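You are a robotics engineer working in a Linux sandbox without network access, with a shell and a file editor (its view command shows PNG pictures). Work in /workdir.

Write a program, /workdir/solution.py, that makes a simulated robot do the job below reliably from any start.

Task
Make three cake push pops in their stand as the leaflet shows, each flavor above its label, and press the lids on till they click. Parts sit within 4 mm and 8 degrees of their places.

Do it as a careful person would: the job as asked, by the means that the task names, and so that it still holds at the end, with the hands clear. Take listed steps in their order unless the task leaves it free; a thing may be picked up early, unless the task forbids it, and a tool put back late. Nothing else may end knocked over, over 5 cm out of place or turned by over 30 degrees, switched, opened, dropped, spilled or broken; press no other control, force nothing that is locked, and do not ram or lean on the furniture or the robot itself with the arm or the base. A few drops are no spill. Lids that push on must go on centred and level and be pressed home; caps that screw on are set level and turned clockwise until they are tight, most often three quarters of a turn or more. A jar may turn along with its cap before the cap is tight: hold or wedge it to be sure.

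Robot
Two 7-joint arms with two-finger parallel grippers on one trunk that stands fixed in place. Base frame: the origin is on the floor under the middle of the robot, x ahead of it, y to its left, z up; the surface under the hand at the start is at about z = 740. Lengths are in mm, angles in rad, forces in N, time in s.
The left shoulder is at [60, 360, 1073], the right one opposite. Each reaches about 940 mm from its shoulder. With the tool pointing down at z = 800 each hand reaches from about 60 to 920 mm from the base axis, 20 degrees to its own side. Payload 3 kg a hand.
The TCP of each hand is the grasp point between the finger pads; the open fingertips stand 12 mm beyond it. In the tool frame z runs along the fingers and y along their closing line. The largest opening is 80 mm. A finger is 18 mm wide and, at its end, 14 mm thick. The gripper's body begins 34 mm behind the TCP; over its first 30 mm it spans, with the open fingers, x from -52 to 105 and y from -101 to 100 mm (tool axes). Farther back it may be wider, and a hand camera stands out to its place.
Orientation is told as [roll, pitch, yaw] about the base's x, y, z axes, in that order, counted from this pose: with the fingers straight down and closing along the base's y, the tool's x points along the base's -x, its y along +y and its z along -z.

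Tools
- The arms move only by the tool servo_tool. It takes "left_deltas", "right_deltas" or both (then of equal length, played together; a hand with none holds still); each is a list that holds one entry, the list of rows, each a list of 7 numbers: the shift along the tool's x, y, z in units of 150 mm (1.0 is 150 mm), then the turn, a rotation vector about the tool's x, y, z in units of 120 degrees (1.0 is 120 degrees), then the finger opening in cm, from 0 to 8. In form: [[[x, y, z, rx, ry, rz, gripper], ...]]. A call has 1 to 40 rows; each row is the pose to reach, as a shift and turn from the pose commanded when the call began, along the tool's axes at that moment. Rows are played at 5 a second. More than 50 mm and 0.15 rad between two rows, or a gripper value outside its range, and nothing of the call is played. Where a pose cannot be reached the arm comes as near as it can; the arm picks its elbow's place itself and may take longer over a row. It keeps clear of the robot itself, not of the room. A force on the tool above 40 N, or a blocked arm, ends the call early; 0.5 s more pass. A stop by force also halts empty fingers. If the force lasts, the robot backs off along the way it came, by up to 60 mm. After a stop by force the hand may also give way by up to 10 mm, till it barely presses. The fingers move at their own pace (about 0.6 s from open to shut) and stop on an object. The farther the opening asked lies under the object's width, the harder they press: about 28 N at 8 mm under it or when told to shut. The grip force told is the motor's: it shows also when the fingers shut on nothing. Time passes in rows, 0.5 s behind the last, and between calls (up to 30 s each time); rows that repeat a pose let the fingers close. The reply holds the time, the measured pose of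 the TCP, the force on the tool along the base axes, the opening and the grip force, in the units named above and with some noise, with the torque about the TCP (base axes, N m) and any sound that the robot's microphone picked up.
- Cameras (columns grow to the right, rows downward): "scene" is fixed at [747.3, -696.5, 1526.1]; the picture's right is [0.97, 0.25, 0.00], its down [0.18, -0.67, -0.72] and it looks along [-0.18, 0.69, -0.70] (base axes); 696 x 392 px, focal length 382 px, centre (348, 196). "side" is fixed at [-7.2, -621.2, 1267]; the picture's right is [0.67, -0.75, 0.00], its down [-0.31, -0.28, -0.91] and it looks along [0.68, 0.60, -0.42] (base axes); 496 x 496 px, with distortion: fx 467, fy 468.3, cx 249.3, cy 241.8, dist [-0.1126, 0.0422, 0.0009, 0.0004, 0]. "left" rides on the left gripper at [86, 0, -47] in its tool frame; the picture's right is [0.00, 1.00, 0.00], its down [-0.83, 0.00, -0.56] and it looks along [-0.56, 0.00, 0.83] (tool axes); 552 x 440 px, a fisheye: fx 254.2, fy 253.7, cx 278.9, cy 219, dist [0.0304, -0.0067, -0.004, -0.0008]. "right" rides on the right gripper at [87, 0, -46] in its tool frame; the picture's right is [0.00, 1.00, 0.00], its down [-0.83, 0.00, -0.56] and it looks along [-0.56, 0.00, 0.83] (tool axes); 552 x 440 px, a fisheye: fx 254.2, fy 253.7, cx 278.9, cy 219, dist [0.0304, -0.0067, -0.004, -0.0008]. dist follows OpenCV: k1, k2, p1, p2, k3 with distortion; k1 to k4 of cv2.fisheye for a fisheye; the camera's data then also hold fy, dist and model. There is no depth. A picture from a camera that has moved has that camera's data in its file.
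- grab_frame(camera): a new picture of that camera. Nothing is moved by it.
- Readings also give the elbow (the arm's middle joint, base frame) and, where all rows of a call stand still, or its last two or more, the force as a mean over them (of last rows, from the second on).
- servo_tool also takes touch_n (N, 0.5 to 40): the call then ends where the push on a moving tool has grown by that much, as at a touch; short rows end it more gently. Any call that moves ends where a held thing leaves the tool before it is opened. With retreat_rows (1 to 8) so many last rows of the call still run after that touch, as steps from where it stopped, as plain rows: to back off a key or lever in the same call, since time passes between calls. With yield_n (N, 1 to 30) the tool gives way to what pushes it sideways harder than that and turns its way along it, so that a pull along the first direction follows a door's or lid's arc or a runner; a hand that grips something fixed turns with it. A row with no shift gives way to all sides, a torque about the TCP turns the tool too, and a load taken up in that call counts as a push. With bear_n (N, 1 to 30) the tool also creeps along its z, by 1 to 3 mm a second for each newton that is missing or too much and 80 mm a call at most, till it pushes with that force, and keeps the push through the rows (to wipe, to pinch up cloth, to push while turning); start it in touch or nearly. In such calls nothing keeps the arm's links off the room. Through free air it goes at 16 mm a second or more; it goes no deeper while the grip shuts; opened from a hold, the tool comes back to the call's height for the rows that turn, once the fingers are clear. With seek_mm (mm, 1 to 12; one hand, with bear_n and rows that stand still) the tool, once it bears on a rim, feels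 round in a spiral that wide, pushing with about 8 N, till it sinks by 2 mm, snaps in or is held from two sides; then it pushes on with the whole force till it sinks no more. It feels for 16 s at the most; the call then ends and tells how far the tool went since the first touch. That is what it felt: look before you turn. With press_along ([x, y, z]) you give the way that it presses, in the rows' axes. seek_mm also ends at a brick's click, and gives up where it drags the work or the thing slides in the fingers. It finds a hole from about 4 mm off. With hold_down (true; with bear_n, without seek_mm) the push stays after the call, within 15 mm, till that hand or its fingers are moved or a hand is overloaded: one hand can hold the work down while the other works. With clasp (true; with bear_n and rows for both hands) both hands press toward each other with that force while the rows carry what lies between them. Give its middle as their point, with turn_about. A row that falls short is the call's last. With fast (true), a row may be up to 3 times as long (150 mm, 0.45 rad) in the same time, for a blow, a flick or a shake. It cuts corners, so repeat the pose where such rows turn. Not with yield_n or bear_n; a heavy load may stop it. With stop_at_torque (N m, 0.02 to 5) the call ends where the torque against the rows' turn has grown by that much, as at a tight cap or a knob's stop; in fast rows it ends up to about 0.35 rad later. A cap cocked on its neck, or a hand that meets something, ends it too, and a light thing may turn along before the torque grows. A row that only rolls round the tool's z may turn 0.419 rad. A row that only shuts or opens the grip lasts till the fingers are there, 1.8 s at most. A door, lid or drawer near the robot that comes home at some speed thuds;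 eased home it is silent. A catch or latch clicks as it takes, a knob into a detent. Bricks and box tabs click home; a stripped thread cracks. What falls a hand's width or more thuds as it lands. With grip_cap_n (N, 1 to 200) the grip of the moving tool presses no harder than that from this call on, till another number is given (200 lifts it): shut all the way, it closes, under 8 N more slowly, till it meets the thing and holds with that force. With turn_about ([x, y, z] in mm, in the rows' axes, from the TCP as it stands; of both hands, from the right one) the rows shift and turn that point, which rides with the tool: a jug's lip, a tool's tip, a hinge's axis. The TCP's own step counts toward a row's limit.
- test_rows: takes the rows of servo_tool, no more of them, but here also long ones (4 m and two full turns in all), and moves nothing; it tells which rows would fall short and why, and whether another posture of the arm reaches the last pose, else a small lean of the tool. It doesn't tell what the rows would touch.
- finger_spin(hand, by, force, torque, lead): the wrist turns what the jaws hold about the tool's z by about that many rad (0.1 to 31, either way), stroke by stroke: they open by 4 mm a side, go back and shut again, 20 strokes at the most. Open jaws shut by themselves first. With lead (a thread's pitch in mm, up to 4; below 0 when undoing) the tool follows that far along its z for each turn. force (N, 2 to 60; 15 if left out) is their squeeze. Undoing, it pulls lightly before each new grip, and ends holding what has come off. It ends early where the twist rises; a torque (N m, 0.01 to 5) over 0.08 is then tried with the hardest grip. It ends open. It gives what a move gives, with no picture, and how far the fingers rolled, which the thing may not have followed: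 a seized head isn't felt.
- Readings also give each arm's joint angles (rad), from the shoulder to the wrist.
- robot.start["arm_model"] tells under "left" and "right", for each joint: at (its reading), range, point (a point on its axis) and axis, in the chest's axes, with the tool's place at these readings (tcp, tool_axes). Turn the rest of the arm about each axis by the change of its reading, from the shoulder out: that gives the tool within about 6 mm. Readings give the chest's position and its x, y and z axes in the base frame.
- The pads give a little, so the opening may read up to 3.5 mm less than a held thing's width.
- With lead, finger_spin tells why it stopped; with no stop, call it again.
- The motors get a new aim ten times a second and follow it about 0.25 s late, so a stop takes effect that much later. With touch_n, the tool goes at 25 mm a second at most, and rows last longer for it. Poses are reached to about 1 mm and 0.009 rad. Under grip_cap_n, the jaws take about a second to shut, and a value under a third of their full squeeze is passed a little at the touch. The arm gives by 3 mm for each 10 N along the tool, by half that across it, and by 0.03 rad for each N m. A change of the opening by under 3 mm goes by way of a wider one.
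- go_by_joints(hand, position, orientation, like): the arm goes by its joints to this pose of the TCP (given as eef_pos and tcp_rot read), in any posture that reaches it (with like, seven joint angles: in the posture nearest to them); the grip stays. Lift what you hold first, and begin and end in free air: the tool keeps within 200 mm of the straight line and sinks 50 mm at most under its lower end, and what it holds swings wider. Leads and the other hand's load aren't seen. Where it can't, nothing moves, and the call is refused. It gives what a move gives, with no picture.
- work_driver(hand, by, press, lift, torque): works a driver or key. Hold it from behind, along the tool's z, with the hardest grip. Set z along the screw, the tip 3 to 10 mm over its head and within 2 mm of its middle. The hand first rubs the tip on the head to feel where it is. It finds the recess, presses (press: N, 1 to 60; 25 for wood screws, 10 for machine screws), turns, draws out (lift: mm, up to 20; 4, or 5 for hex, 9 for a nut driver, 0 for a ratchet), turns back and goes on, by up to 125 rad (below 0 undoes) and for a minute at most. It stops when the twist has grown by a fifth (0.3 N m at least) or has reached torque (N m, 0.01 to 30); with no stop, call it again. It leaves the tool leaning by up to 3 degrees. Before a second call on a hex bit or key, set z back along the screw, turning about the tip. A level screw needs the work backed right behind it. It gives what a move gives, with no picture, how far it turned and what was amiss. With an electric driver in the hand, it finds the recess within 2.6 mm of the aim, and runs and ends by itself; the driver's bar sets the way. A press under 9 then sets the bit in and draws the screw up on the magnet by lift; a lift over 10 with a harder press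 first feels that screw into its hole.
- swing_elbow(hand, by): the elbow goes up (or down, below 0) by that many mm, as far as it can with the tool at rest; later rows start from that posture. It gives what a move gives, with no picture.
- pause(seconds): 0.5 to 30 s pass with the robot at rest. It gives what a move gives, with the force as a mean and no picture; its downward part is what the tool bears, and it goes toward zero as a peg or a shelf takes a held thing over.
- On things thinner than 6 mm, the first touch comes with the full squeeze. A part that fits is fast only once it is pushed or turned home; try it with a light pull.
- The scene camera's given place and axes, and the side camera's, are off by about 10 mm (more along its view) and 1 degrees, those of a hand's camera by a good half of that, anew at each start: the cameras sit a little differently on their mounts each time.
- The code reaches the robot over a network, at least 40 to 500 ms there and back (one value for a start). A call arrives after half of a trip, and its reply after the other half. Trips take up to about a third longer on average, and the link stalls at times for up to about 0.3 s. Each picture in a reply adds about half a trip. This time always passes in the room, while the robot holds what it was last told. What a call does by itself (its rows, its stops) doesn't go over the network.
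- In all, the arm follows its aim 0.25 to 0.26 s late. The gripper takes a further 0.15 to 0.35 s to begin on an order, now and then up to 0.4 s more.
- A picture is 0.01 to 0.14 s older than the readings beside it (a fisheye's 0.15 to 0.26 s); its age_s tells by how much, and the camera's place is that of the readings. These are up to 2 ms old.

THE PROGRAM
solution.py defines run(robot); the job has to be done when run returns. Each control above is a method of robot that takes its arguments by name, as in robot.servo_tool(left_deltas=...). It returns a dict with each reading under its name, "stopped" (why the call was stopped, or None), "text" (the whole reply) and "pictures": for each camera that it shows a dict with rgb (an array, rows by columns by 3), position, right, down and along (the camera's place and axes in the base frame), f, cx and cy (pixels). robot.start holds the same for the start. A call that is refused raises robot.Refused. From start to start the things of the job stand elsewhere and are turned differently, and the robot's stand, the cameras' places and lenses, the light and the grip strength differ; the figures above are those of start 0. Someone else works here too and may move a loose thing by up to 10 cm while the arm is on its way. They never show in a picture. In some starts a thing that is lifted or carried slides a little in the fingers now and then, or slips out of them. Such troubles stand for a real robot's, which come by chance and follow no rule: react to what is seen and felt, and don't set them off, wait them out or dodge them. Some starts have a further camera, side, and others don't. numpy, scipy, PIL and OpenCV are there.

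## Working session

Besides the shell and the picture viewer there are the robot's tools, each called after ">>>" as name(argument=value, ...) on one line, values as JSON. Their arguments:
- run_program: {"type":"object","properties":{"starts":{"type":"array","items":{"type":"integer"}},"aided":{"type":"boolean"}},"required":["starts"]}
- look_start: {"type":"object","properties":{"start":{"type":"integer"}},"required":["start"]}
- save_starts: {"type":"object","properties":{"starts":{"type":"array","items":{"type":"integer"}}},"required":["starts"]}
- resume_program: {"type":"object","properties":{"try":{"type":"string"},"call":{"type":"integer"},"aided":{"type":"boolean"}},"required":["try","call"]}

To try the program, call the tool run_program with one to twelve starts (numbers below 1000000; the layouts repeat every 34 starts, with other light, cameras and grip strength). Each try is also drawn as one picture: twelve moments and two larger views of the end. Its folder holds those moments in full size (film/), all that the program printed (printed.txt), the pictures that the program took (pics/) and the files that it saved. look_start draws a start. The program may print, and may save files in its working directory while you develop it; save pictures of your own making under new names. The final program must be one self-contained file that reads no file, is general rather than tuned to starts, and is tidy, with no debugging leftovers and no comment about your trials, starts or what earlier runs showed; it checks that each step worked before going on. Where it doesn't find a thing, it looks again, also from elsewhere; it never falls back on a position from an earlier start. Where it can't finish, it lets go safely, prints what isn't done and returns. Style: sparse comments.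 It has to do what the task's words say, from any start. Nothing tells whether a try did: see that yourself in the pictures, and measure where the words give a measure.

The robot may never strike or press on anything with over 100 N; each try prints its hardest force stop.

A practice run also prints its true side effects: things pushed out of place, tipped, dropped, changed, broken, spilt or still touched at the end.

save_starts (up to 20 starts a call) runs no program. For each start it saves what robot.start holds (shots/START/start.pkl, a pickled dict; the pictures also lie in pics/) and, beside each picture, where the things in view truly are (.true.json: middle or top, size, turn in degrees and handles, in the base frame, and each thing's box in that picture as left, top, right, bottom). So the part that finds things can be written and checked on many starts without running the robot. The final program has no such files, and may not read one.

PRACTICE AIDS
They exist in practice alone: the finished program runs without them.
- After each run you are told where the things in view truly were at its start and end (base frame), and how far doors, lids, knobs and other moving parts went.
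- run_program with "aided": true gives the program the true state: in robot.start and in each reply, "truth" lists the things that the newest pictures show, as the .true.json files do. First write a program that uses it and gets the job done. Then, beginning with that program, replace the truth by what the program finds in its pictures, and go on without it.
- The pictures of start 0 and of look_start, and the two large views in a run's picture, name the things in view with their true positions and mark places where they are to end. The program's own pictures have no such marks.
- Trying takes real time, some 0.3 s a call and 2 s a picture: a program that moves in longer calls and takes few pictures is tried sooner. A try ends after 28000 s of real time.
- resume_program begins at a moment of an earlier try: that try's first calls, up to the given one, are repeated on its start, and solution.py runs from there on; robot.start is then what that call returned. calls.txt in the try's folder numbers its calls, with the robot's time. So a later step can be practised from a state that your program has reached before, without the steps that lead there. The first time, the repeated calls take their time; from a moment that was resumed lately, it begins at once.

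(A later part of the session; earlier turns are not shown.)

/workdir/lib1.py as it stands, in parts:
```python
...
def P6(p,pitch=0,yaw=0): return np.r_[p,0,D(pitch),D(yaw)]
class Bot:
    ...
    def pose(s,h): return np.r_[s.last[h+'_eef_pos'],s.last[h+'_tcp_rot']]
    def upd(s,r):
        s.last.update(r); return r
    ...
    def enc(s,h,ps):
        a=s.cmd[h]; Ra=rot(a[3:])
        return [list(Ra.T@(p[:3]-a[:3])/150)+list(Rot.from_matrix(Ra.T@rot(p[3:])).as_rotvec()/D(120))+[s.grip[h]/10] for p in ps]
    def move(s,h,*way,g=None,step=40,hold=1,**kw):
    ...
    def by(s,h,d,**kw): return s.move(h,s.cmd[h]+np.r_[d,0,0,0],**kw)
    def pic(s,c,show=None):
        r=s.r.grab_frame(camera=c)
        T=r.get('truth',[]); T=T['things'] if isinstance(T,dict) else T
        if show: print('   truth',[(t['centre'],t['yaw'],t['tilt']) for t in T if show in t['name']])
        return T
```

View /workdir/v/a.png

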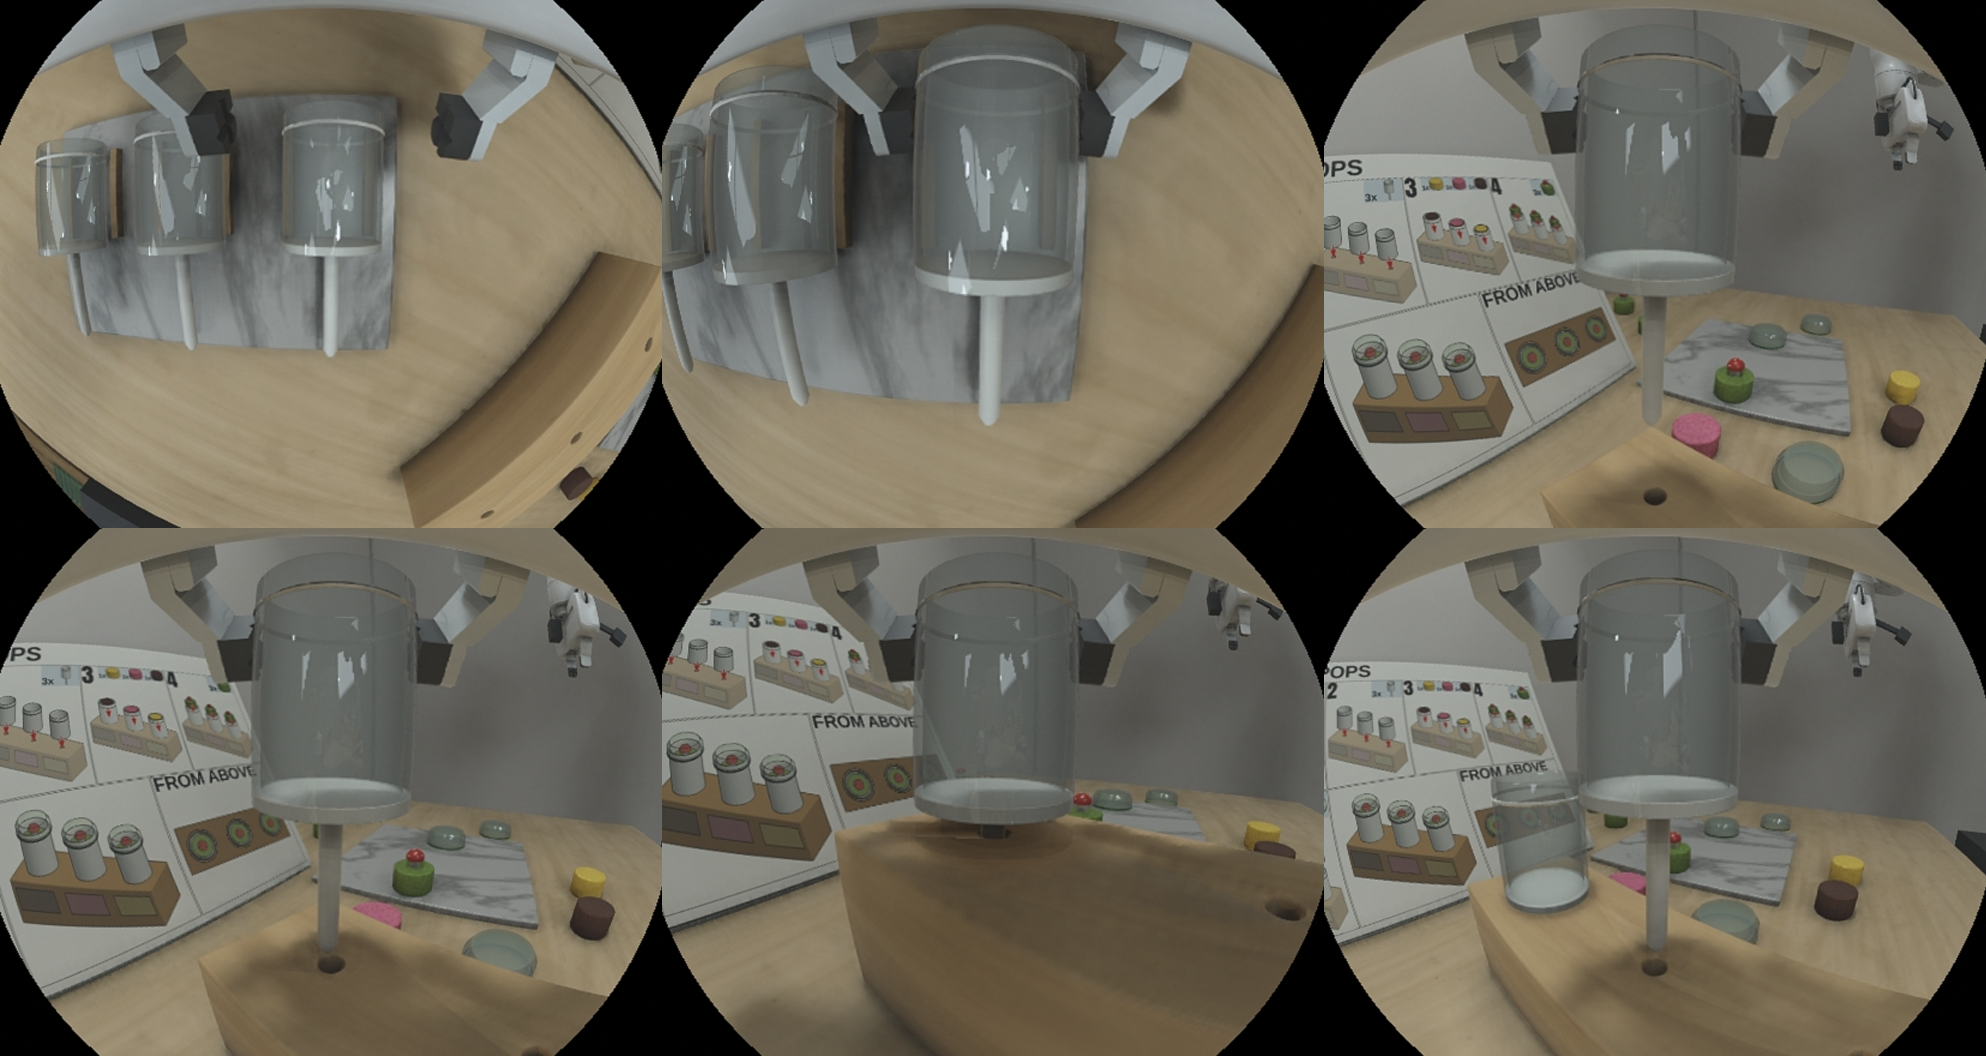

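```bash
cd /workdir; cat lib1.py > solution.py; cat >> solution.py <<'E'
def run(robot):
    b=Bot(robot); H='right'
    e=np.array([np.cos(D(-13)),np.sin(D(-13)),0])
    S=np.array([583,125.3,878.]); up=np.array([0,0,1.])
    def pick(c,top,yaw,g,cap,name,dz=2,pitch=0):
        p=np.array([c[0],c[1],top+dz])
        b.move(H,np.r_[b.cmd[H][:2],960,b.cmd[H][3:]],P6([p[0],p[1],960],pitch,yaw),P6(p+up*50,pitch,yaw),g=g); b.pic(H,name)
        b.move(H,P6(p,pitch,yaw),step=15)
        b.move(H,g=0,hold=2,grip_cap_n=cap); b.pic(H,name)
        b.move(H,P6([p[0],p[1],960],pitch,yaw))
    def drop(hole,name,yaw=77):
        b.move(H,P6(hole+up*82,0,yaw),P6(hole+up*35,0,yaw)); b.pic(H,name)
        b.move(H,P6(hole+up*14,0,yaw),step=4,touch_n=3); b.pic(H,name)
        b.move(H,g=52,hold=2); b.pic(H,name)
        b.by(H,up*80); b.pic(H,name)
    pick([496,-75],765,0,65,6,'cocoa'); drop(S-85*e,'cocoa')
    pick([687,-2],765,0,65,6,'berry'); drop(S,'berry')
    pick([480,-154],765,0,65,6,'lemon'); drop(S+85*e,'lemon',60)
    pick([680,-88],773,0,65,6,'moss'); drop(S-85*e,'moss')
    pick([851,-208],765,11,65,6,'moss',pitch=-10); 
    b.move(H,P6(S+up*82,-10,77),P6(S+up*35,-10,77)); b.pic(H,'moss')
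    b.move(H,P6(S+up*15,-10,77),step=4,touch_n=3)
    b.move(H,g=52,hold=2); b.pic(H,'moss')
    b.by(H,up*80)
    b.move(H,P6([700,-280,950],0,186))
    b.move(H,P6([850,-280,850],45,186))
    for pitch in (35,40,45,50):
      for x in (925,935,945):
        t=robot.test_rows(right_deltas=[b.enc(H,[P6([x,-268,765],pitch,186)])]); print(pitch,x,t['text'][:300], list(t) if x==925 and pitch==35 else '')
    b.move(H,P6([900,-272,810],42,186),g=70); b.pic(H,'moss')
    b.move(H,P6([938,-269,765],42,186),step=10,hold=3); b.pic(H,'moss'); b.pic('scene')
    b.move(H,g=0,hold=2,grip_cap_n=6); b.pic(H,'moss')
    b.move(H,P6([910,-272,820],42,186),P6([450,-250,830],42,186),P6([450,-250,775],42,186)); b.pic(H,'moss')
    b.move(H,P6([450,-250,755],42,186),step=3,touch_n=2)
    b.move(H,g=60,hold=2); T=b.pic(H,'moss')
    b.by(H,up*150)
    t=min([t for t in T if 'moss' in t['name']],key=lambda t:t['centre'][0])
    pick(t['centre'],765,0,65,6,'moss'); drop(S+85*e,'moss',60)
    def lid(hole,yaw):
        b.move(H,P6(hole+up*82,0,yaw),P6(hole+up*28,0,yaw)); b.pic(H,'lid')
        for dz in (16,13,11,9,7,5,3,1,-1,-3,-5):
            r=b.move(H,P6(hole+up*dz,0,yaw),step=2,hold=3)
            if abs(r[H+'_force'][2])>30 or r['stopped']: break
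        print(r['text']); b.pic(H,'lid')
        b.move(H,g=70,hold=2); b.pic(H,'lid')
        b.by(H,up*80); b.pic(H,'lid')
    pick([595,-346],763,0,78,15,'lid',dz=-6); lid(S-85*e,77)
E
```

```text
(no output)
```

>>> resume_program(try="runs/005_start0", call=60, aided=true)

```text
start 0: the program ran to its end; ended at 338 s after 133 calls; force stops 1, the hardest at 47 N; side effects: none; picture: runs/006_start0/film.png
truly, at the start (base frame, mm): push pop stand middle [583.0, 126.0, 775.0], turned -13.0 degrees; push pop tube middle [621.0, 335.0, 773.0], turned -64.0 degrees; push pop tube middle [585.0, 409.0, 773.0], turned -64.0 degrees; push pop tube middle [547.0, 486.0, 773.0], turned -64.0 degrees; cocoa sponge round middle [496.0, -75.0, 752.0], turned 77.0 degrees; berry sponge round middle [687.0, -2.0, 752.0], turned -84.0 degrees; lemon sponge round middle [480.0, -154.0, 752.0], turned -150.0 degrees; moss sponge round middle [851.0, -208.0, 761.0], turned 16.0 degrees; moss sponge round middle [945.0, -268.0, 761.0], turned -108.0 degrees; moss sponge round middle [680.0, -88.0, 769.0], turned 32.0 degrees; push pop lid middle [595.0, -346.0, 752.0], turned -133.0 degrees; push pop lid middle [588.0, 0.0, 752.0], turned -45.0 degrees; push pop lid middle [669.0, -242.0, 760.0], turned 128.0 degrees; marble tube board middle [589.0, 413.0, 748.0], turned -64.0 degrees; marble sponge board middle [668.0, -180.0, 744.0], turned -90.0 degrees
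truly, at the end (base frame, mm): push pop stand middle [583.0, 126.0, 775.0], turned -13.0 degrees; push pop tube middle [666.0, 107.0, 814.0], turned -143.0 degrees; push pop tube middle [583.0, 126.0, 814.0], turned -145.0 degrees; push pop tube middle [500.0, 145.0, 814.0], turned -165.0 degrees; cocoa sponge round middle [501.0, 143.0, 826.0], turned 155.0 degrees; berry sponge round middle [687.0, -2.0, 752.0], turned -84.0 degrees; lemon sponge round middle [665.0, 108.0, 826.0], turned -84.0 degrees; moss sponge round middle [583.0, 125.0, 835.0], turned 83.0 degrees; moss sponge round middle [666.0, 107.0, 860.0], turned -44.0 degrees; moss sponge round middle [500.0, 144.0, 860.0], turned 112.0 degrees; push pop lid middle [500.0, 145.0, 882.0], turned -56.0 degrees; push pop lid middle [588.0, 0.0, 752.0], turned -45.0 degrees; push pop lid middle [669.0, -242.0, 760.0], turned 128.0 degrees; marble tube board middle [589.0, 413.0, 748.0], turned -64.0 degrees; marble sponge board middle [668.0, -180.0, 744.0], turned -90.0 degrees; push pop leaflet middle [911.0, 108.0, 873.0], turned -92.0 degrees
2 144.4 885. ] [ 0.  0. 77.] err [0.  1.3 2.9] 0.2 F [-1.7, -0.8, 5.9] w 56.3 13.6 q [-1.7, -0.7, 2.4, 1.7, 0.6, 0.9, -0.8]  
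324 r to [500.2 144.4 883. ] [ 0.  0. 77.] err [0.  1.2 4.8] 0.3 F [-2.2, 0.6, 11.5] w 56.3 13.4 q [-1.7, -0.7, 2.4, 1.7, 0.6, 0.9, -0.8]  
326 r to [500.2 144.4 881. ] [ 0.  0. 77.] err [-0.1  1.1  5.9] 0.3 F [-1.9, -0.6, 12.4] w 56.3 13.4 q [-1.7, -0.7, 2.4, 1.7, 0.6, 0.9, -0.8]  
327 r to [500.2 144.4 879. ] [ 0.  0. 77.] err [-0.1  1.3  7.1] 0.3 F [-1.5, 0.5, 13.1] w 56.4 13.8 q [-1.7, -0.7, 2.4, 1.7, 0.6, 0.9, -0.8]  
329 r to [500.2 144.4 877. ] [ 0.  0. 77.] err [-0.1  1.4  7.1] 0.5 F [-1.7, -2.0, 14.9] w 56.3 13.3 q [-1.7, -0.7, 2.4, 1.7, 0.6, 0.9, -0.8]  
330 r to [500.2 144.4 875. ] [ 0.  0. 77.] err [-0.1  1.4  6.6] 0.3 F [-0.8, 0.3, 14.3] w 56.3 13.1 q [-1.7, -0.7, 2.4, 1.7, 0.6, 0.9, -0.8]  
332 r to [500.2 144.4 873. ] [ 0.  0. 77.] err [0.  1.4 8.6] 0.3 F [-2.1, -0.9, 17.4] w 56.3 13.7 q [-1.7, -0.7, 2.4, 1.7, 0.6, 0.9, -0.8]  
time: 332.2
left_eef_pos: [449.2, 401.2, 1050.2]
left_tcp_rot: [-0.002, 0.0, 0.002]
left_force: [-0.3, 0.3, 0.4]
left_mean force: [-0.19, 0.24, 0.13]
left_torque: [0.03, -0.01, -0.01]
left_gripper_width: 60.3
left_gripper_force: 0.0
left_joint angles: [-0.358, -0.468, 0.241, 2.588, 0.129, 1.014, -0.209]
left_elbow: [-1.9, 315.0, 1390.2]
right_eef_pos: [500.2, 145.8, 881.6]
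right_tcp_rot: [-0.004, -0.004, 1.342]
right_force: [-2.1, -0.9, 17.4]
right_mean force: [-2.3, -1.44, 17.14]
right_torque: [-0.05, 0.11, -0.01]
right_gripper_width: 56.3
right_gripper_force: 13.7
right_joint angles: [-1.698, -0.731, 2.45, 1.702, 0.565, 0.913, -0.819]
right_elbow: [143.4, -111.2, 1268.8]
right joints allow a turn about the tool's z of: [3.142, -2.967]
chest position: [-0.3, 0.1, 1072.9]
chest axes: [[1.0, 0.0, 0.0003], [0.0, 1.0, 0.0001], [-0.0003, -0.0001, 1.0]]
stops so far: 1, the hardest at 47 N
   truth [([500.0, 145.0, 882.0], -56.0, 0), ([588.0, 0.0, 752.0], -45.0, 0), ([669.0, -242.0, 760.0], 128.0, 0)]
335 r to [500.2 144.4 873. ] [ 0.  0. 77.] err [0.  1.3 8.6] 0.3 F [0.2, -0.5, 0.7] w 70.0 0.1 q [-1.7, -0.7, 2.4, 1.7, 0.6, 0.9, -0.8]  
   truth [([500.0, 145.0, 882.0], -56.0, 0), ([588.0, 0.0, 752.0], -45.0, 0), ([669.0, -242.0, 760.0], 128.0, 0)]
337 r to [500.2 144.4 953. ] [ 0.  0. 77.] err [-0.3  0.4 -0.4] 0.2 F [0.0, -0.3, 0.5] w 70.0 0.1 q [-1.6, -0.6, 2.4, 1.7, 0.5, 1.0, -0.8]  
   truth [([500.0, 145.0, 882.0], -56.0, 0), ([588.0, 0.0, 752.0], -45.0, 0), ([669.0, -242.0, 760.0], 128.0, 0)]
```

```bash
cd /workdir; sed -n 1,135p runs/006_start0/printed.txt | cut -c1-330 | awk '!/truth/ || 1' | sed -n '8,24p;62,135p' | cut -c1-260
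```

```text
   truth [([501.0, 144.0, 898.0], 155.0, 0)]
139 r to [500.2 144.4 892. ] [ 0.  0. 77.] err [ 1.2 -0.7 -0.5] 0.4 F [-0.2, -0.5, -0.8] w 38.7 4.5 q [0.5, 0.6, 0.4, 1.7, -0.3, 0.9, -0.3]  
   truth [([501.0, 144.0, 877.0], 155.0, 0)]
141 r to [500.2 144.4 892. ] [ 0.  0. 77.] err [ 1.  -0.4 -0.5] 0.4 F [0.2, -0.1, -0.3] w 51.5 0.2 q [0.5, 0.6, 0.4, 1.7, -0.3, 0.9, -0.3]  
   truth [([501.0, 144.0, 826.0], 155.0, 0)]
143 r to [500.2 144.4 972. ] [ 0.  0. 77.] err [ 0.6 -0.3 -0.3] 0.3 F [-0.1, 0.3, 1.0] w 51.5 0.1 q [0.5, 0.5, 0.5, 1.7, -0.3, 1.0, -0.3]  
   truth [([501.0, 144.0, 826.0], 155.0, 0)]
148 r to [687.  -2. 817.] [0. 0. 0.] err [ 5.   3.1 19.1] 4.9 F [-2.4, -2.8, 28.9] w 65.0 0.1 q [0.4, 0.8, 0.2, 1.5, -0.1, 0.8, 0.5]  
   truth [([687.0, -2.0, 752.0], -84.0, 0)]
149 r to [687.  -2. 767.] [0. 0. 0.] err [ 6.3  5.8 67.2] 7.0 F [-0.2, 0.5, 0.4] w 65.0 0.0 q [0.4, 0.8, 0.2, 1.5, -0.1, 0.8, 0.5] stopped in row 2 (right hand): the force on the tool passed its limit at 47 N (the readings are from after the stop); the command
155 r to [693.3   3.8 834.2] [ 7. -1.  1.] err [ 1.2 -2.3  0. ] 0.8 F [-0.3, -0.4, 0.6] w 0.0 20.4 q [0.4, 0.8, 0.2, 1.5, -0.1, 0.8, 0.5]  
   truth [([687.0, -2.0, 752.0], -84.0, 0)]
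157 r to [687.  -2. 960.] [0. 0. 0.] err [0.8 0.4 0.1] 1.2 F [0.0, -0.6, -0.4] w 0.0 21.0 q [0.4, 0.7, 0.1, 1.4, -0.1, 1.1, 0.6]  
161 r to [583.  125.3 913. ] [ 0.  0. 77.] err [ 0.4  0.7 -2.9] 1.2 F [0.0, 0.4, 0.3] w 0.0 20.7 q [0.5, 0.7, 0.4, 1.5, -0.3, 1.0, -0.4]  
   truth [([687.0, -2.0, 752.0], -84.0, 0)]
163 r to [583.  125.3 892. ] [ 0.  0. 77.] err [ 1.2 -0.3 -2.9] 1.2 F [-0.5, 0.2, -0.1] w 0.0 20.3 q [0.5, 0.8, 0.4, 1.5, -0.3, 1.0, -0.4]  
   truth [([687.0, -2.0, 752.0], -84.0, 0)]
228 r to [ 851. -208.  960.] [  0. -10.  11.] err [0.2 0.3 0.2] 0.3 F [-0.7, 0.3, 0.3] w 39.2 4.5 q [0.1, 0.9, 0.1, 1.1, -0.1, 1.0, 0.0]  
232 r to [583.  125.3 913. ] [  0. -10.  77.] err [-0.4 -0.6  0.5] 0.1 F [-0.5, -0.2, -0.3] w 39.1 4.9 q [0.4, 0.7, 0.4, 1.7, -0.2, 0.8, -0.5]  
   truth [([583.0, 125.0, 907.0], 83.0, 0), ([945.0, -268.0, 761.0], -108.0, 0), ([500.0, 144.0, 860.0], 111.0, 0)]
234 r to [583.  125.3 893. ] [  0. -10.  77.] err [ 0.2 -0.7  0.1] 0.1 F [0.1, -0.2, 0.6] w 39.1 4.8 q [0.4, 0.7, 0.4, 1.7, -0.2, 0.7, -0.5]  
236 r to [583.  125.3 893. ] [  0. -10.  77.] err [ 0.2 -0.7 -0.1] 0.1 F [0.3, -0.2, 0.6] w 52.1 0.0 q [0.4, 0.7, 0.4, 1.7, -0.2, 0.7, -0.5]  
   truth [([583.0, 125.0, 835.0], 83.0, 0), ([945.0, -268.0, 761.0], -108.0, 0), ([500.0, 144.0, 860.0], 111.0, 0)]
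238 r to [583.  125.3 973. ] [  0. -10.  77.] err [-0.4 -0.7  0. ] 0.2 F [-0.6, 0.3, 0.9] w 52.1 0.2 q [0.3, 0.6, 0.5, 1.6, -0.2, 0.9, -0.5]  
242 r to [ 700. -280.  950.] [  0.   0. 186.] err [-0.7 -0.7  0.7] 0.2 F [0.4, 0.4, 0.0] w 52.1 0.0 q [-0.5, 0.5, 0.7, 1.8, -0.4, 1.0, -2.9]  
244 r to [ 850. -280.  850.] [  0.  45. 186.] err [-1.  -0.9  0.8] 0.1 F [0.6, -0.2, 0.0] w 52.1 0.0 q [0.0, 0.9, -0.1, 1.5, -0.9, -0.2, -2.2]  
35 925 every row is in reach ['stopped', 'text', 'every row is in reach', 'truth', 'pictures']
35 935 every row is in reach 
35 945 right hand would fall short: row 1 (row 1: the arm is stretched; short by 6.0 mm and 0.0 rad; no clear posture reaches the last pose from here) 
40 925 every row is in reach 
40 935 every row is in reach 
40 945 every row is in reach 
45 925 every row is in reach 
45 935 every row is in reach 
45 945 every row is in reach 
50 925 every row is in reach 
50 935 every row is in reach 
50 945 every row is in reach 
250 r to [ 900. -272.  810.] [  0.  42. 186.] err [-0.2  0.  -0.4] 0.3 F [0.2, -0.4, 0.0] w 70.6 0.0 q [-0.1, 1.2, 0.2, 1.2, -0.9, 0.1, -2.5]  
   truth [([583.0, 125.0, 835.0], 83.0, 0), ([945.0, -268.0, 761.0], -108.0, 0), ([500.0, 144.0, 860.0], 111.0, 0)]
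253 r to [ 938. -269.  765.] [  0.  42. 186.] err [ 0.1 -0.1  0.3] 0.3 F [-0.4, 0.6, -1.0] w 70.6 0.1 q [-0.1, 1.5, 0.4, 0.7, -0.8, 0.3, -2.8]  
   truth [([583.0, 125.0, 835.0], 83.0, 0), ([945.0, -268.0, 761.0], -108.0, 0), ([500.0, 144.0, 860.0], 111.0, 0)]
257 r to [ 938. -269.  765.] [  0.  42. 186.] err [0.1 0.  0.4] 0.4 F [0.3, -0.4, 0.0] w 39.0 5.0 q [-0.1, 1.5, 0.4, 0.7, -0.8, 0.3, -2.8]  
   truth [([583.0, 125.0, 835.0], 83.0, 0), ([945.0, -268.0, 762.0], -108.0, 0), ([500.0, 144.0, 860.0], 111.0, 0)]
263 r to [ 450. -250.  775.] [  0.  42. 186.] err [-0.5 -0.8  0.3] 0.2 F [-1.2, -0.1, -0.2] w 39.1 4.8 q [-1.0, 0.7, 1.0, 2.7, -2.7, 0.8, -0.9]  
   truth [([583.0, 125.0, 835.0], 83.0, 0), ([457.0, -250.0, 771.0], -109.0, 0), ([500.0, 144.0, 860.0], 111.0, 0)]
265 r to [ 450. -250.  755.] [  0.  42. 186.] err [-0.3 -0.6 10.5] 0.1 F [-0.5, -0.4, 0.3] w 39.1 4.9 q [-1.0, 0.7, 1.0, 2.7, -2.7, 0.8, -0.9] stopped in row 5 (right hand): the force on the tool changed by as much as was asked; the commanded pose now lies on 
267 r to [ 449.7 -250.6  765.5] [ -0.  42. 186.] err [0.  0.1 0.1] 0.1 F [0.4, -0.5, 0.1] w 60.1 0.1 q [-1.0, 0.7, 1.0, 2.7, -2.7, 0.8, -0.9]  
   truth [([583.0, 125.0, 835.0], 83.0, 0), ([457.0, -250.0, 761.0], -109.0, 0), ([500.0, 144.0, 860.0], 111.0, 0)]
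269 r to [ 449.7 -250.6  915.5] [ -0.  42. 186.] err [ 0.  -0.2  0.1] 0.2 F [-0.1, 0.4, -1.0] w 60.1 0.0 q [-1.8, 0.4, 1.9, 2.8, -2.3, 0.4, -1.0]  
277 r to [ 457. -250.  817.] [0. 0. 0.] err [1.  1.1 0.6] 0.3 F [-0.3, -0.2, -0.1] w 64.9 0.0 q [-2.2, -0.2, 2.5, 2.7, 0.4, 0.3, -0.0]  
   truth [([583.0, 125.0, 835.0], 83.0, 0), ([457.0, -250.0, 761.0], -109.0, 0), ([500.0, 144.0, 860.0], 111.0, 0)]
279 r to [ 457. -250.  767.] [0. 0. 0.] err [0.6 0.2 0.4] 0.3 F [0.5, -0.4, 0.6] w 64.9 0.0 q [-2.1, -0.4, 2.6, 2.6, 0.9, 0.3, -0.4]  
283 r to [ 457. -250.  767.] [0. 0. 0.] err [0.6 0.2 0.5] 0.3 F [-0.4, 0.0, 0.2] w 39.4 4.9 q [-2.1, -0.4, 2.6, 2.6, 0.9, 0.3, -0.4]  
   truth [([583.0, 125.0, 835.0], 83.0, 0), ([457.0, -250.0, 762.0], -109.0, 0), ([500.0, 144.0, 860.0], 111.0, 0)]
286 r to [ 457. -250.  960.] [0. 0. 0.] err [-0.4  0.  -0.8] 0.2 F [0.3, 0.5, 0.2] w 39.4 4.8 q [-1.9, 0.4, 2.1, 2.6, -0.5, 0.8, 0.7]  
289 r to [665.8 106.2 913. ] [ 0.  0. 60.] err [ 0.1  0.8 -1. ] 0.2 F [0.2, -1.1, -0.4] w 39.1 3.7 q [-2.1, -1.0, 2.5, 1.1, 0.6, 1.2, -0.6]  
   truth [([583.0, 125.0, 835.0], 83.0, 0), ([665.0, 107.0, 906.0], -44.0, 0), ([500.0, 144.0, 860.0], 111.0, 0)]
292 r to [665.8 106.2 892. ] [ 0.  0. 60.] err [-0.   1.2 -1. ] 0.2 F [-0.6, 0.5, -0.3] w 39.1 3.7 q [-2.1, -1.0, 2.5, 1.1, 0.6, 1.2, -0.6]  
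   truth [([583.0, 125.0, 835.0], 83.0, 0), ([666.0, 107.0, 885.0], -44.0, 0), ([500.0, 144.0, 860.0], 111.0, 0)]
294 r to [665.8 106.2 892. ] [ 0.  0. 60.] err [-0.   1.2 -0.7] 0.2 F [-0.2, 0.5, -0.6] w 52.2 0.0 q [-2.1, -1.0, 2.5, 1.1, 0.6, 1.2, -0.6]  
   truth [([583.0, 125.0, 835.0], 83.0, 0), ([666.0, 107.0, 860.0], -44.0, 0), ([500.0, 144.0, 860.0], 111.0, 0)]
296 r to [665.8 106.2 972. ] [ 0.  0. 60.] err [ 0.2  0.7 -0.4] 0.2 F [0.9, 0.4, 0.1] w 52.2 0.0 q [-2.1, -0.9, 2.4, 1.1, 0.6, 1.3, -0.6]  
   truth [([583.0, 125.0, 835.0], 83.0, 0), ([666.0, 107.0, 860.0], -44.0, 0), ([500.0, 144.0, 860.0], 111.0, 0)]
301 r to [ 595. -346.  807.] [0. 0. 0.] err [-0.1  0.2  2.4] 0.2 F [-0.4, -0.6, 0.3] w 78.2 0.1 q [-2.2, -0.7, 2.3, 2.2, 0.9, 0.7, -0.6]  
   truth [([595.0, -346.0, 752.0], -133.0, 0), ([588.0, 0.0, 752.0], -45.0, 0), ([669.0, -242.0, 760.0], 128.0, 0)]
303 r to [ 595. -346.  757.] [0. 0. 0.] err [ 0.4 -0.1  2.8] 0.5 F [-1.5, -0.8, 6.0] w 78.2 0.0 q [-2.3, -0.8, 2.4, 2.2, 1.0, 0.6, -0.6]  
306 r to [ 595. -346.  757.] [0. 0. 0.] err [ 1.  -0.2  0.9] 0.3 F [1.3, 0.5, -0.4] w 56.3 13.8 q [-2.3, -0.8, 2.4, 2.2, 1.0, 0.6, -0.6]  
   truth [([595.0, -346.0, 752.0], -133.0, 0), ([588.0, 0.0, 752.0], -45.0, 0), ([669.0, -242.0, 760.0], 128.0, 0)]
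309 r to [ 595. -346.  960.] [0. 0. 0.] err [0.8 0.4 0.2] 0.3 F [-0.1, 0.2, -0.3] w 56.3 13.6 q [-1.9, -0.4, 1.8, 2.2, 0.5, 0.9, -0.3]  
313 r to [500.2 144.4 906. ] [ 0.  0. 77.] err [ 0.2  0.8 -1.3] 0.3 F [-0.2, -0.6, -0.1] w 56.3 13.3 q [-1.7, -0.7, 2.4, 1.7, 0.5, 1.0, -0.8]  
   truth [([500.0, 144.0, 899.0], -57.0, 0), ([588.0, 0.0, 752.0], -45.0, 0), ([669.0, -242.0, 760.0], 128.0, 0)]
316 r to [500.2 144.4 894. ] [ 0.  0. 77.] err [-0.4  0.8 -0.2] 0.3 F [-0.4, 0.5, 0.3] w 56.3 13.1 q [-1.7, -0.7, 2.4, 1.7, 0.5, 0.9, -0.8]  
318 r to [500.2 144.4 891. ] [ 0.  0. 77.] err [-0.8  0.8 -0.4] 0.3 F [0.7, 0.5, 0.3] w 56.3 13.9 q [-1.7, -0.7, 2.4, 1.7, 0.6, 0.9, -0.8]  
319 r to [500.2 144.4 889. ] [ 0.  0. 77.] err [-0.8  1.   0. ] 0.3 F [-0.3, 0.1, 0.6] w 56.3 13.3 q [-1.7, -0.7, 2.4, 1.7, 0.6, 0.9, -0.8]  
321 r to [500.2 144.4 887. ] [ 0.  0. 77.] err [-0.1  1.   1. ] 0.2 F [0.5, 0.3, 5.0] w 56.3 13.0 q [-1.7, -0.7, 2.4, 1.7, 0.6, 0.9, -0.8]  
322 r to [500.2 144.4 885. ] [ 0.  0. 77.] err [0.  1.3 2.9] 0.2 F [-1.7, -0.8, 5.9] w 56.3 13.6 q [-1.7, -0.7, 2.4, 1.7, 0.6, 0.9, -0.8]  
324 r to [500.2 144.4 883. ] [ 0.  0. 77.] err [0.  1.2 4.8] 0.3 F [-2.2, 0.6, 11.5] w 56.3 13.4 q [-1.7, -0.7, 2.4, 1.7, 0.6, 0.9, -0.8]  
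326 r to [500.2 144.4 881. ] [ 0.  0. 77.] err [-0.1  1.1  5.9] 0.3 F [-1.9, -0.6, 12.4] w 56.3 13.4 q [-1.7, -0.7, 2.4, 1.7, 0.6, 0.9, -0.8]  
327 r to [500.2 144.4 879. ] [ 0.  0. 77.] err [-0.1  1.3  7.1] 0.3 F [-1.5, 0.5, 13.1] w 56.4 13.8 q [-1.7, -0.7, 2.4, 1.7, 0.6, 0.9, -0.8]  
329 r to [500.2 144.4 877. ] [ 0.  0. 77.] err [-0.1  1.4  7.1] 0.5 F [-1.7, -2.0, 14.9] w 56.3 13.3 q [-1.7, -0.7, 2.4, 1.7, 0.6, 0.9, -0.8]  
330 r to [500.2 144.4 875. ] [ 0.  0. 77.] err [-0.1  1.4  6.6] 0.3 F [-0.8, 0.3, 14.3] w 56.3 13.1 q [-1.7, -0.7, 2.4, 1.7, 0.6, 0.9, -0.8]  
332 r to [500.2 144.4 873. ] [ 0.  0. 77.] err [0.  1.4 8.6] 0.3 F [-2.1, -0.9, 17.4] w 56.3 13.7 q [-1.7, -0.7, 2.4, 1.7, 0.6, 0.9, -0.8]  
time: 332.2
left_eef_pos: [449.2, 401.2, 1050.2]
left_tcp_rot: [-0.002, 0.0, 0.002]
left_force: [-0.3, 0.3, 0.4]
left_mean force: [-0.19, 0.24, 0.13]
left_torque: [0.03, -0.01, -0.01]
left_gripper_width: 60.3
left_gripper_force: 0.0
```

View /workdir/runs/006_start0/film.png

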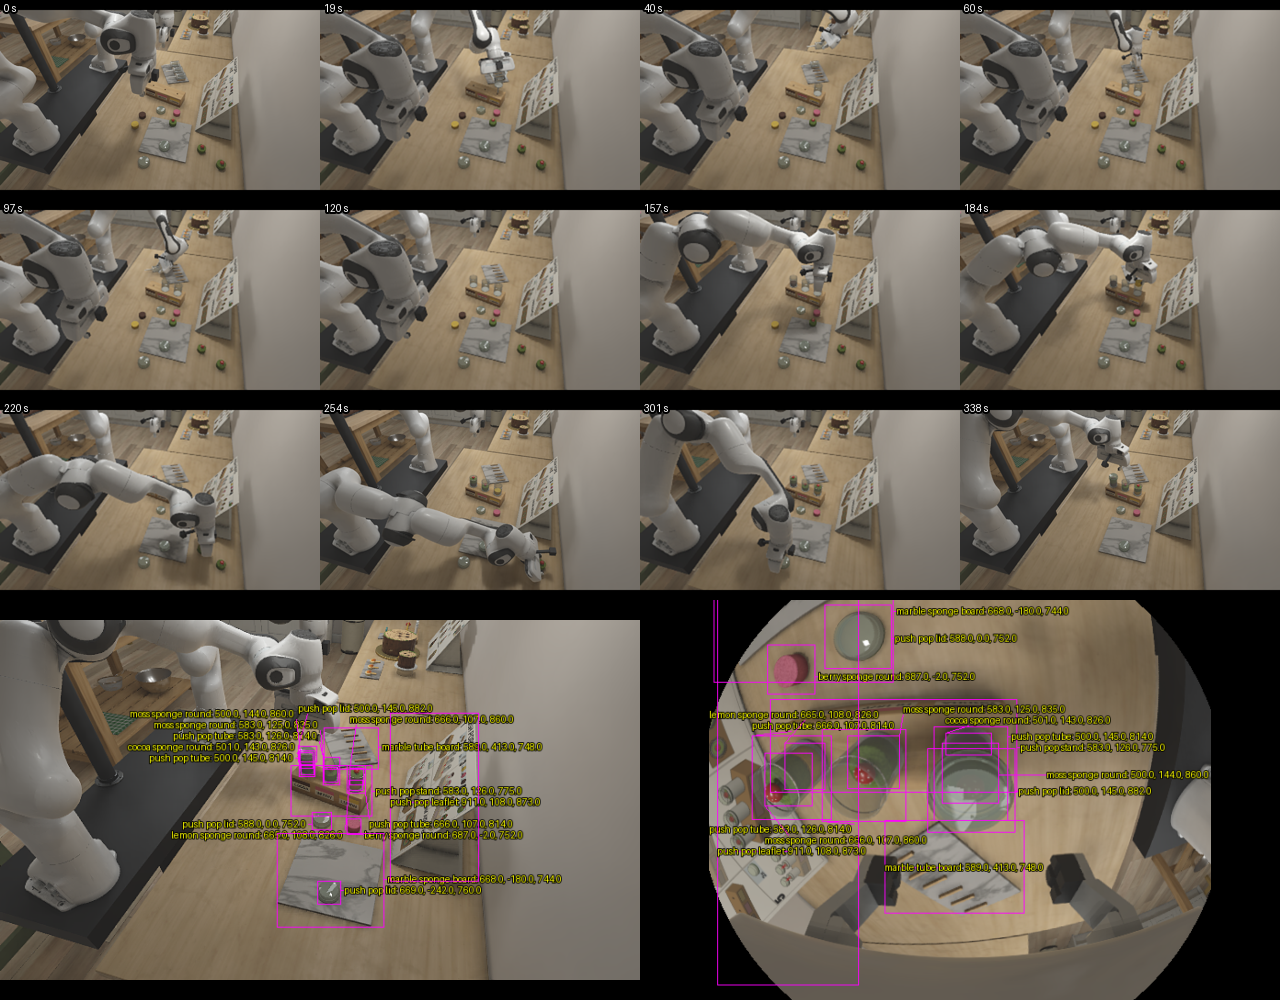

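```bash
cd /workdir; cat lib1.py > solution.py; cat >> solution.py <<'E'
def run(robot):
    b=Bot(robot); H='right'
    e=np.array([np.cos(D(-13)),np.sin(D(-13)),0])
    S=np.array([583,125.3,878.]); up=np.array([0,0,1.])
    h=S-85*e
    print(list(robot.start))
    b.move(H,P6(h+up*45,0,77),g=0,hold=3,grip_cap_n=200)
    for dz in (30,28,26,24,22,20,18,16,14,12):
        r=b.move(H,P6(h+up*dz,0,77),step=2,hold=2)
        print([l for l in r['text'].split('\n') if not l.startswith(('left','right','chest','time','stops'))],[k for k in r if not k.startswith(('left','right','chest'))])
        if abs(r[H+'_force'][2])>36 or r['stopped']: break
    b.by(H,up*60); b.pic(H,'lid')
    r=robot.go_by_joints(hand=H,position=[500,-200,1000],orientation=[0,0,0],like=[0.3,0,0,2.3,0,0.9,0.3]); b.upd(r); b.cmd[H]=b.pose(H); print(r['text'])
    for g in (80,40,20,0):
        b.move(H,g=g,hold=3); b.pic(H)
    b.move(H,P6([669,-242,830],0,90),g=76); b.pic(H)
    b.move(H,P6([669,-242,765],0,90)); b.pic(H)
    b.move(H,g=0,hold=2,grip_cap_n=40); b.pic(H,'lid')
    b.by(H,up*200)
    h=S+85*e
    b.move(H,P6(h+up*82,0,77),P6(h+up*28,0,77)); b.pic(H,'lid')
    r=b.move(H,P6(h+up*-8,0,77),step=2,touch_n=35); print(r['text']); b.pic(H,'lid')
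    b.move(H,g=72,hold=2)
    b.by(H,up*60); b.pic(H,'lid')
E
```

```text
(no output)
```

>>> resume_program(try="runs/006_start0", call=193, aided=true)

```text
start 0: the program ran to its end; ended at 393 s after 36 calls; force stops 2, the hardest at 43 N; side effects: none; picture: runs/007_start0/film.png
truly, at the start (base frame, mm): push pop stand middle [583.0, 126.0, 775.0], turned -13.0 degrees; push pop tube middle [621.0, 335.0, 773.0], turned -64.0 degrees; push pop tube middle [585.0, 409.0, 773.0], turned -64.0 degrees; push pop tube middle [547.0, 486.0, 773.0], turned -64.0 degrees; cocoa sponge round middle [496.0, -75.0, 752.0], turned 77.0 degrees; berry sponge round middle [687.0, -2.0, 752.0], turned -84.0 degrees; lemon sponge round middle [480.0, -154.0, 752.0], turned -150.0 degrees; moss sponge round middle [851.0, -208.0, 761.0], turned 16.0 degrees; moss sponge round middle [945.0, -268.0, 761.0], turned -108.0 degrees; moss sponge round middle [680.0, -88.0, 769.0], turned 32.0 degrees; push pop lid middle [595.0, -346.0, 752.0], turned -133.0 degrees; push pop lid middle [588.0, 0.0, 752.0], turned -45.0 degrees; push pop lid middle [669.0, -242.0, 760.0], turned 128.0 degrees; marble tube board middle [589.0, 413.0, 748.0], turned -64.0 degrees; marble sponge board middle [668.0, -180.0, 744.0], turned -90.0 degrees
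truly, at the end (base frame, mm): push pop stand middle [583.0, 126.0, 775.0], turned -13.0 degrees; push pop tube middle [667.0, 106.0, 814.0], turned -142.0 degrees; push pop tube middle [584.0, 126.0, 814.0], turned -145.0 degrees; push pop tube middle [501.0, 145.0, 814.0], turned -165.0 degrees; cocoa sponge round middle [501.0, 143.0, 826.0], turned 156.0 degrees; berry sponge round middle [687.0, -2.0, 752.0], turned -84.0 degrees; lemon sponge round middle [492.0, -61.0, 760.0], turned -70.0 degrees; moss sponge round middle [851.0, -208.0, 761.0], turned 16.0 degrees; moss sponge round middle [945.0, -268.0, 761.0], turned -108.0 degrees; moss sponge round middle [680.0, -88.0, 769.0], turned 32.0 degrees; push pop lid middle [595.0, -346.0, 752.0], turned -133.0 degrees; push pop lid middle [590.0, 1.0, 752.0], turned -42.0 degrees; push pop lid middle [667.0, 106.0, 882.0], turned 116.0 degrees; push pop leaflet middle [911.0, 108.0, 873.0], turned -92.0 degrees; marble tube board middle [589.0, 413.0, 748.0], turned -64.0 degrees; marble sponge board middle [668.0, -180.0, 744.0], turned -90.0 degrees
 -0.7] 0.2 F [0.6, 0.0, -0.2] w 0.1 21.9 q [0.3, -0.1, 0.0, 2.4, 0.0, 0.8, 0.3]  
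372 r to [ 669. -242.  830.] [ 0.  0. 90.] err [-0.4 -0.4 -2.2] 0.4 F [0.8, 0.8, -0.4] w 76.2 0.0 q [0.1, 0.6, 0.1, 1.9, -0.1, 0.6, -1.3]  
374 r to [ 669. -242.  765.] [ 0.  0. 90.] err [-1.1 -0.8 -1. ] 0.4 F [0.2, -0.2, -0.3] w 76.2 0.1 q [0.1, 0.7, 0.1, 1.9, -0.1, 0.5, -1.3]  
377 r to [ 669. -242.  765.] [ 0.  0. 90.] err [-0.8 -0.6 -1.4] 0.4 F [0.2, 0.3, 0.0] w 56.2 28.6 q [0.1, 0.7, 0.1, 1.9, -0.1, 0.5, -1.3]  
   truth [([595.0, -346.0, 752.0], -133.0, 0), ([590.0, 1.0, 752.0], -42.0, 0), ([668.0, -242.0, 761.0], 128.0, 1)]
379 r to [ 669. -242.  965.] [ 0.  0. 90.] err [-0.1  1.2  0.4] 0.4 F [0.5, 0.2, -0.1] w 56.2 28.0 q [0.1, 0.3, 0.1, 1.9, -0.1, 0.9, -1.3]  
382 r to [665.8 106.2 906. ] [ 0.  0. 77.] err [-1.9 -0.3 -2.3] 0.3 F [-0.3, 0.4, -0.7] w 55.8 27.8 q [0.5, 0.9, 0.2, 1.2, -0.2, 1.1, -0.6]  
   truth [([595.0, -346.0, 752.0], -133.0, 0), ([590.0, 1.0, 752.0], -42.0, 0), ([664.0, 107.0, 901.0], 116.0, 2)]
388 r to [665.8 106.2 870. ] [ 0.  0. 77.] err [-0.   1.1 14.9] 0.8 F [-5.1, -3.5, 24.5] w 55.8 28.4 q [0.5, 0.9, 0.2, 1.2, -0.2, 1.1, -0.6]  
time: 387.6
left_eef_pos: [448.8, 401.0, 1050.6]
left_tcp_rot: [-0.002, 0.0, 0.002]
left_force: [-1.0, 0.8, -0.4]
left_torque: [0.03, 0.0, -0.01]
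left_gripper_width: 60.2
left_gripper_force: 0.1
left_joint angles: [-0.358, -0.468, 0.241, 2.588, 0.129, 1.014, -0.209]
left_elbow: [-1.7, 316.0, 1390.0]
right_eef_pos: [665.8, 107.3, 884.9]
right_tcp_rot: [0.002, -0.012, 1.351]
right_force: [-5.1, -3.5, 24.5]
right_torque: [0.13, 0.36, 0.05]
right_gripper_width: 55.8
right_gripper_force: 28.4
right_joint angles: [0.531, 0.916, 0.194, 1.164, -0.164, 1.07, -0.623]
right_elbow: [312.7, -197.0, 1201.8]
right joints allow a turn about the tool's z of: [2.967, -3.316]
chest position: [-0.6, -0.2, 1072.9]
chest axes: [[1.0, 0.0, 0.0007], [0.0, 1.0, 0.0002], [-0.0007, -0.0002, 1.0]]
heard: snap
stops so far: 2, the hardest at 43 N
   truth [([595.0, -346.0, 752.0], -133.0, 0), ([590.0, 1.0, 752.0], -42.0, 0), ([666.0, 108.0, 882.0], 116.0, 1)]
391 r to [665.8 106.2 870. ] [ 0.  0. 77.] err [ 0.8  0.5 15.2] 0.8 F [0.6, 0.0, -0.6] w 72.2 0.1 q [0.5, 0.9, 0.2, 1.2, -0.2, 1.1, -0.6]  
392 r to [665.8 106.2 930. ] [ 0.  0. 77.] err [-1.2  0.2 -1. ] 0.5 F [0.7, -0.6, 0.6] w 72.2 0.0 q [0.5, 0.9, 0.2, 1.1, -0.2, 1.2, -0.6]  
   truth [([595.0, -346.0, 752.0], -133.0, 0), ([590.0, 1.0, 752.0], -42.0, 0), ([667.0, 106.0, 882.0], 116.0, 0)]
```

```bash
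cd /workdir; wc -l runs/006_start0/calls.txt runs/007_start0/calls.txt; head -3 runs/006_start0/calls.txt; sed -n '58,64p' runs/006_start0/calls.txt; tail -2 runs/006_start0/calls.txt; head -2 runs/007_start0/calls.txt; tail -2 runs/007_start0/calls.txt; head -30 runs/007_start0/printed.txt | cut -c1-250; grep -n heard runs/00[67]_start0/printed.txt
```

```text
 193 runs/006_start0/calls.txt
 229 runs/007_start0/calls.txt
 422 total
1 2.4 s servo_tool
2 5.4 s servo_tool
3 5.6 s grab_frame
58 114.9 s grab_frame
59 116.6 s servo_tool
60 120.0 s servo_tool
61 124.3 s servo_tool
62 124.6 s grab_frame
63 126.6 s servo_tool
64 130.1 s servo_tool
192 337.0 s servo_tool
193 337.3 s grab_frame
1 2.4 s servo_tool
2 5.4 s servo_tool
228 392.1 s servo_tool
229 392.4 s grab_frame
['stopped', 'text', 'time', 'left_eef_pos', 'left_tcp_rot', 'left_force', 'left_torque', 'left_gripper_width', 'left_gripper_force', 'left_joint angles', 'left_elbow', 'right_eef_pos', 'right_tcp_rot', 'right_force', 'right_torque', 'right_gripper_wi
336 r to [500.2 144.4 923. ] [ 0.  0. 77.] err [-103.5 -353.5    3.7] 148.7 F [-0.3, -0.5, 0.4] w 0.0 19.0 q [2.2, -0.3, -2.0, 2.4, -2.9, -0.6, -2.0]  
339 r to [500.2 144.4 908. ] [ 0.  0. 77.] err [-104.3 -347.8    5.8] 148.7 F [-0.4, 0.2, -0.3] w 0.0 19.1 q [2.4, -0.3, -2.2, 2.4, -2.8, -0.5, -2.1]  
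[] ['stopped', 'text', 'time', 'stops so far', 'truth', 'pictures']
340 r to [500.2 144.4 906. ] [ 0.  0. 77.] err [-103.5 -346.4    5.5] 148.7 F [0.4, -0.6, -0.4] w 0.0 19.1 q [2.4, -0.3, -2.2, 2.4, -2.8, -0.5, -2.0]  
[] ['stopped', 'text', 'time', 'stops so far', 'truth', 'pictures']
341 r to [500.2 144.4 904. ] [ 0.  0. 77.] err [-103.8 -345.5    6.1] 148.7 F [-0.5, -1.2, -0.1] w 0.0 19.5 q [2.4, -0.3, -2.2, 2.4, -2.8, -0.5, -2.0]  
[] ['stopped', 'text', 'time', 'stops so far', 'truth', 'pictures']
343 r to [500.2 144.4 902. ] [ 0.  0. 77.] err [-103.8 -345.5    6.1] 148.7 F [-0.6, 0.0, 0.7] w 0.0 19.1 q [2.4, -0.3, -2.2, 2.4, -2.8, -0.5, -2.0]  
[] ['stopped', 'text', 'time', 'stops so far', 'truth', 'pictures']
344 r to [500.2 144.4 900. ] [ 0.  0. 77.] err [-104.3 -343.5    6.2] 148.7 F [0.1, -0.7, 0.8] w 0.0 18.9 q [2.4, -0.3, -2.2, 2.4, -2.8, -0.5, -2.0]  
[] ['stopped', 'text', 'time', 'stops so far', 'truth', 'pictures']
346 r to [500.2 144.4 898. ] [ 0.  0. 77.] err [-103.7 -343.4    6.6] 148.7 F [0.0, 0.1, 0.3] w 0.0 19.6 q [2.4, -0.3, -2.2, 2.4, -2.8, -0.5, -2.0]  
[] ['stopped', 'text', 'time', 'stops so far', 'truth', 'pictures']
347 r to [500.2 144.4 896. ] [ 0.  0. 77.] err [-103.9 -342.6    6.5] 148.7 F [-0.5, 0.5, -0.3] w 0.0 19.6 q [2.4, -0.3, -2.2, 2.4, -2.8, -0.5, -2.0]  
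[] ['stopped', 'text', 'time', 'stops so far', 'truth', 'pictures']
348 r to [500.2 144.4 894. ] [ 0.  0. 77.] err [-103.3 -341.2    6.6] 148.7 F [0.6, 1.0, 0.8] w 0.0 19.3 q [2.4, -0.3, -2.2, 2.4, -2.8, -0.5, -2.0]  
[] ['stopped', 'text', 'time', 'stops so far', 'truth', 'pictures']
350 r to [500.2 144.4 892. ] [ 0.  0. 77.] err [-103.3 -340.3    6.7] 148.7 F [-0.7, -0.1, 1.0] w 0.0 19.2 q [2.4, -0.3, -2.2, 2.4, -2.8, -0.5, -2.0]  
[] ['stopped', 'text', 'time', 'stops so far', 'truth', 'pictures']
351 r to [500.2 144.4 890. ] [ 0.  0. 77.] err [-103.8 -339.4    7. ] 148.7 F [0.3, 0.1, 0.6] w 0.0 19.6 q [2.4, -0.4, -2.2, 2.4, -2.8, -0.5, -2.0]  
[] ['stopped', 'text', 'time', 'stops so far', 'truth', 'pictures']
353 r to [500.2 144.4 950. ] [ 0.  0. 77.] err [-105.1 -356.5  -19. ] 148.8 F [-0.3, -1.3, -0.2] w 0.0 19.5 q [2.2, -0.3, -2.0, 2.4, -2.8, -0.6, -2.0]  
   truth [([595.0, -346.0, 752.0], -133.0, 0), ([590.0, 1.0, 752.0], -42.0, 0), ([669.0, -242.0, 760.0], 128.0, 0)]
time: 358.0
left_eef_pos: [449.5, 401.3, 1050.2]
left_tcp_rot: [-0.002, 0.0, 0.002]
left_force: [-0.1, -0.5, -0.2]
left_torque: [0.03, 0.0, 0.02]
left_gripper_width: 60.2
runs/007_start0/printed.txt:77:heard: snap
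```

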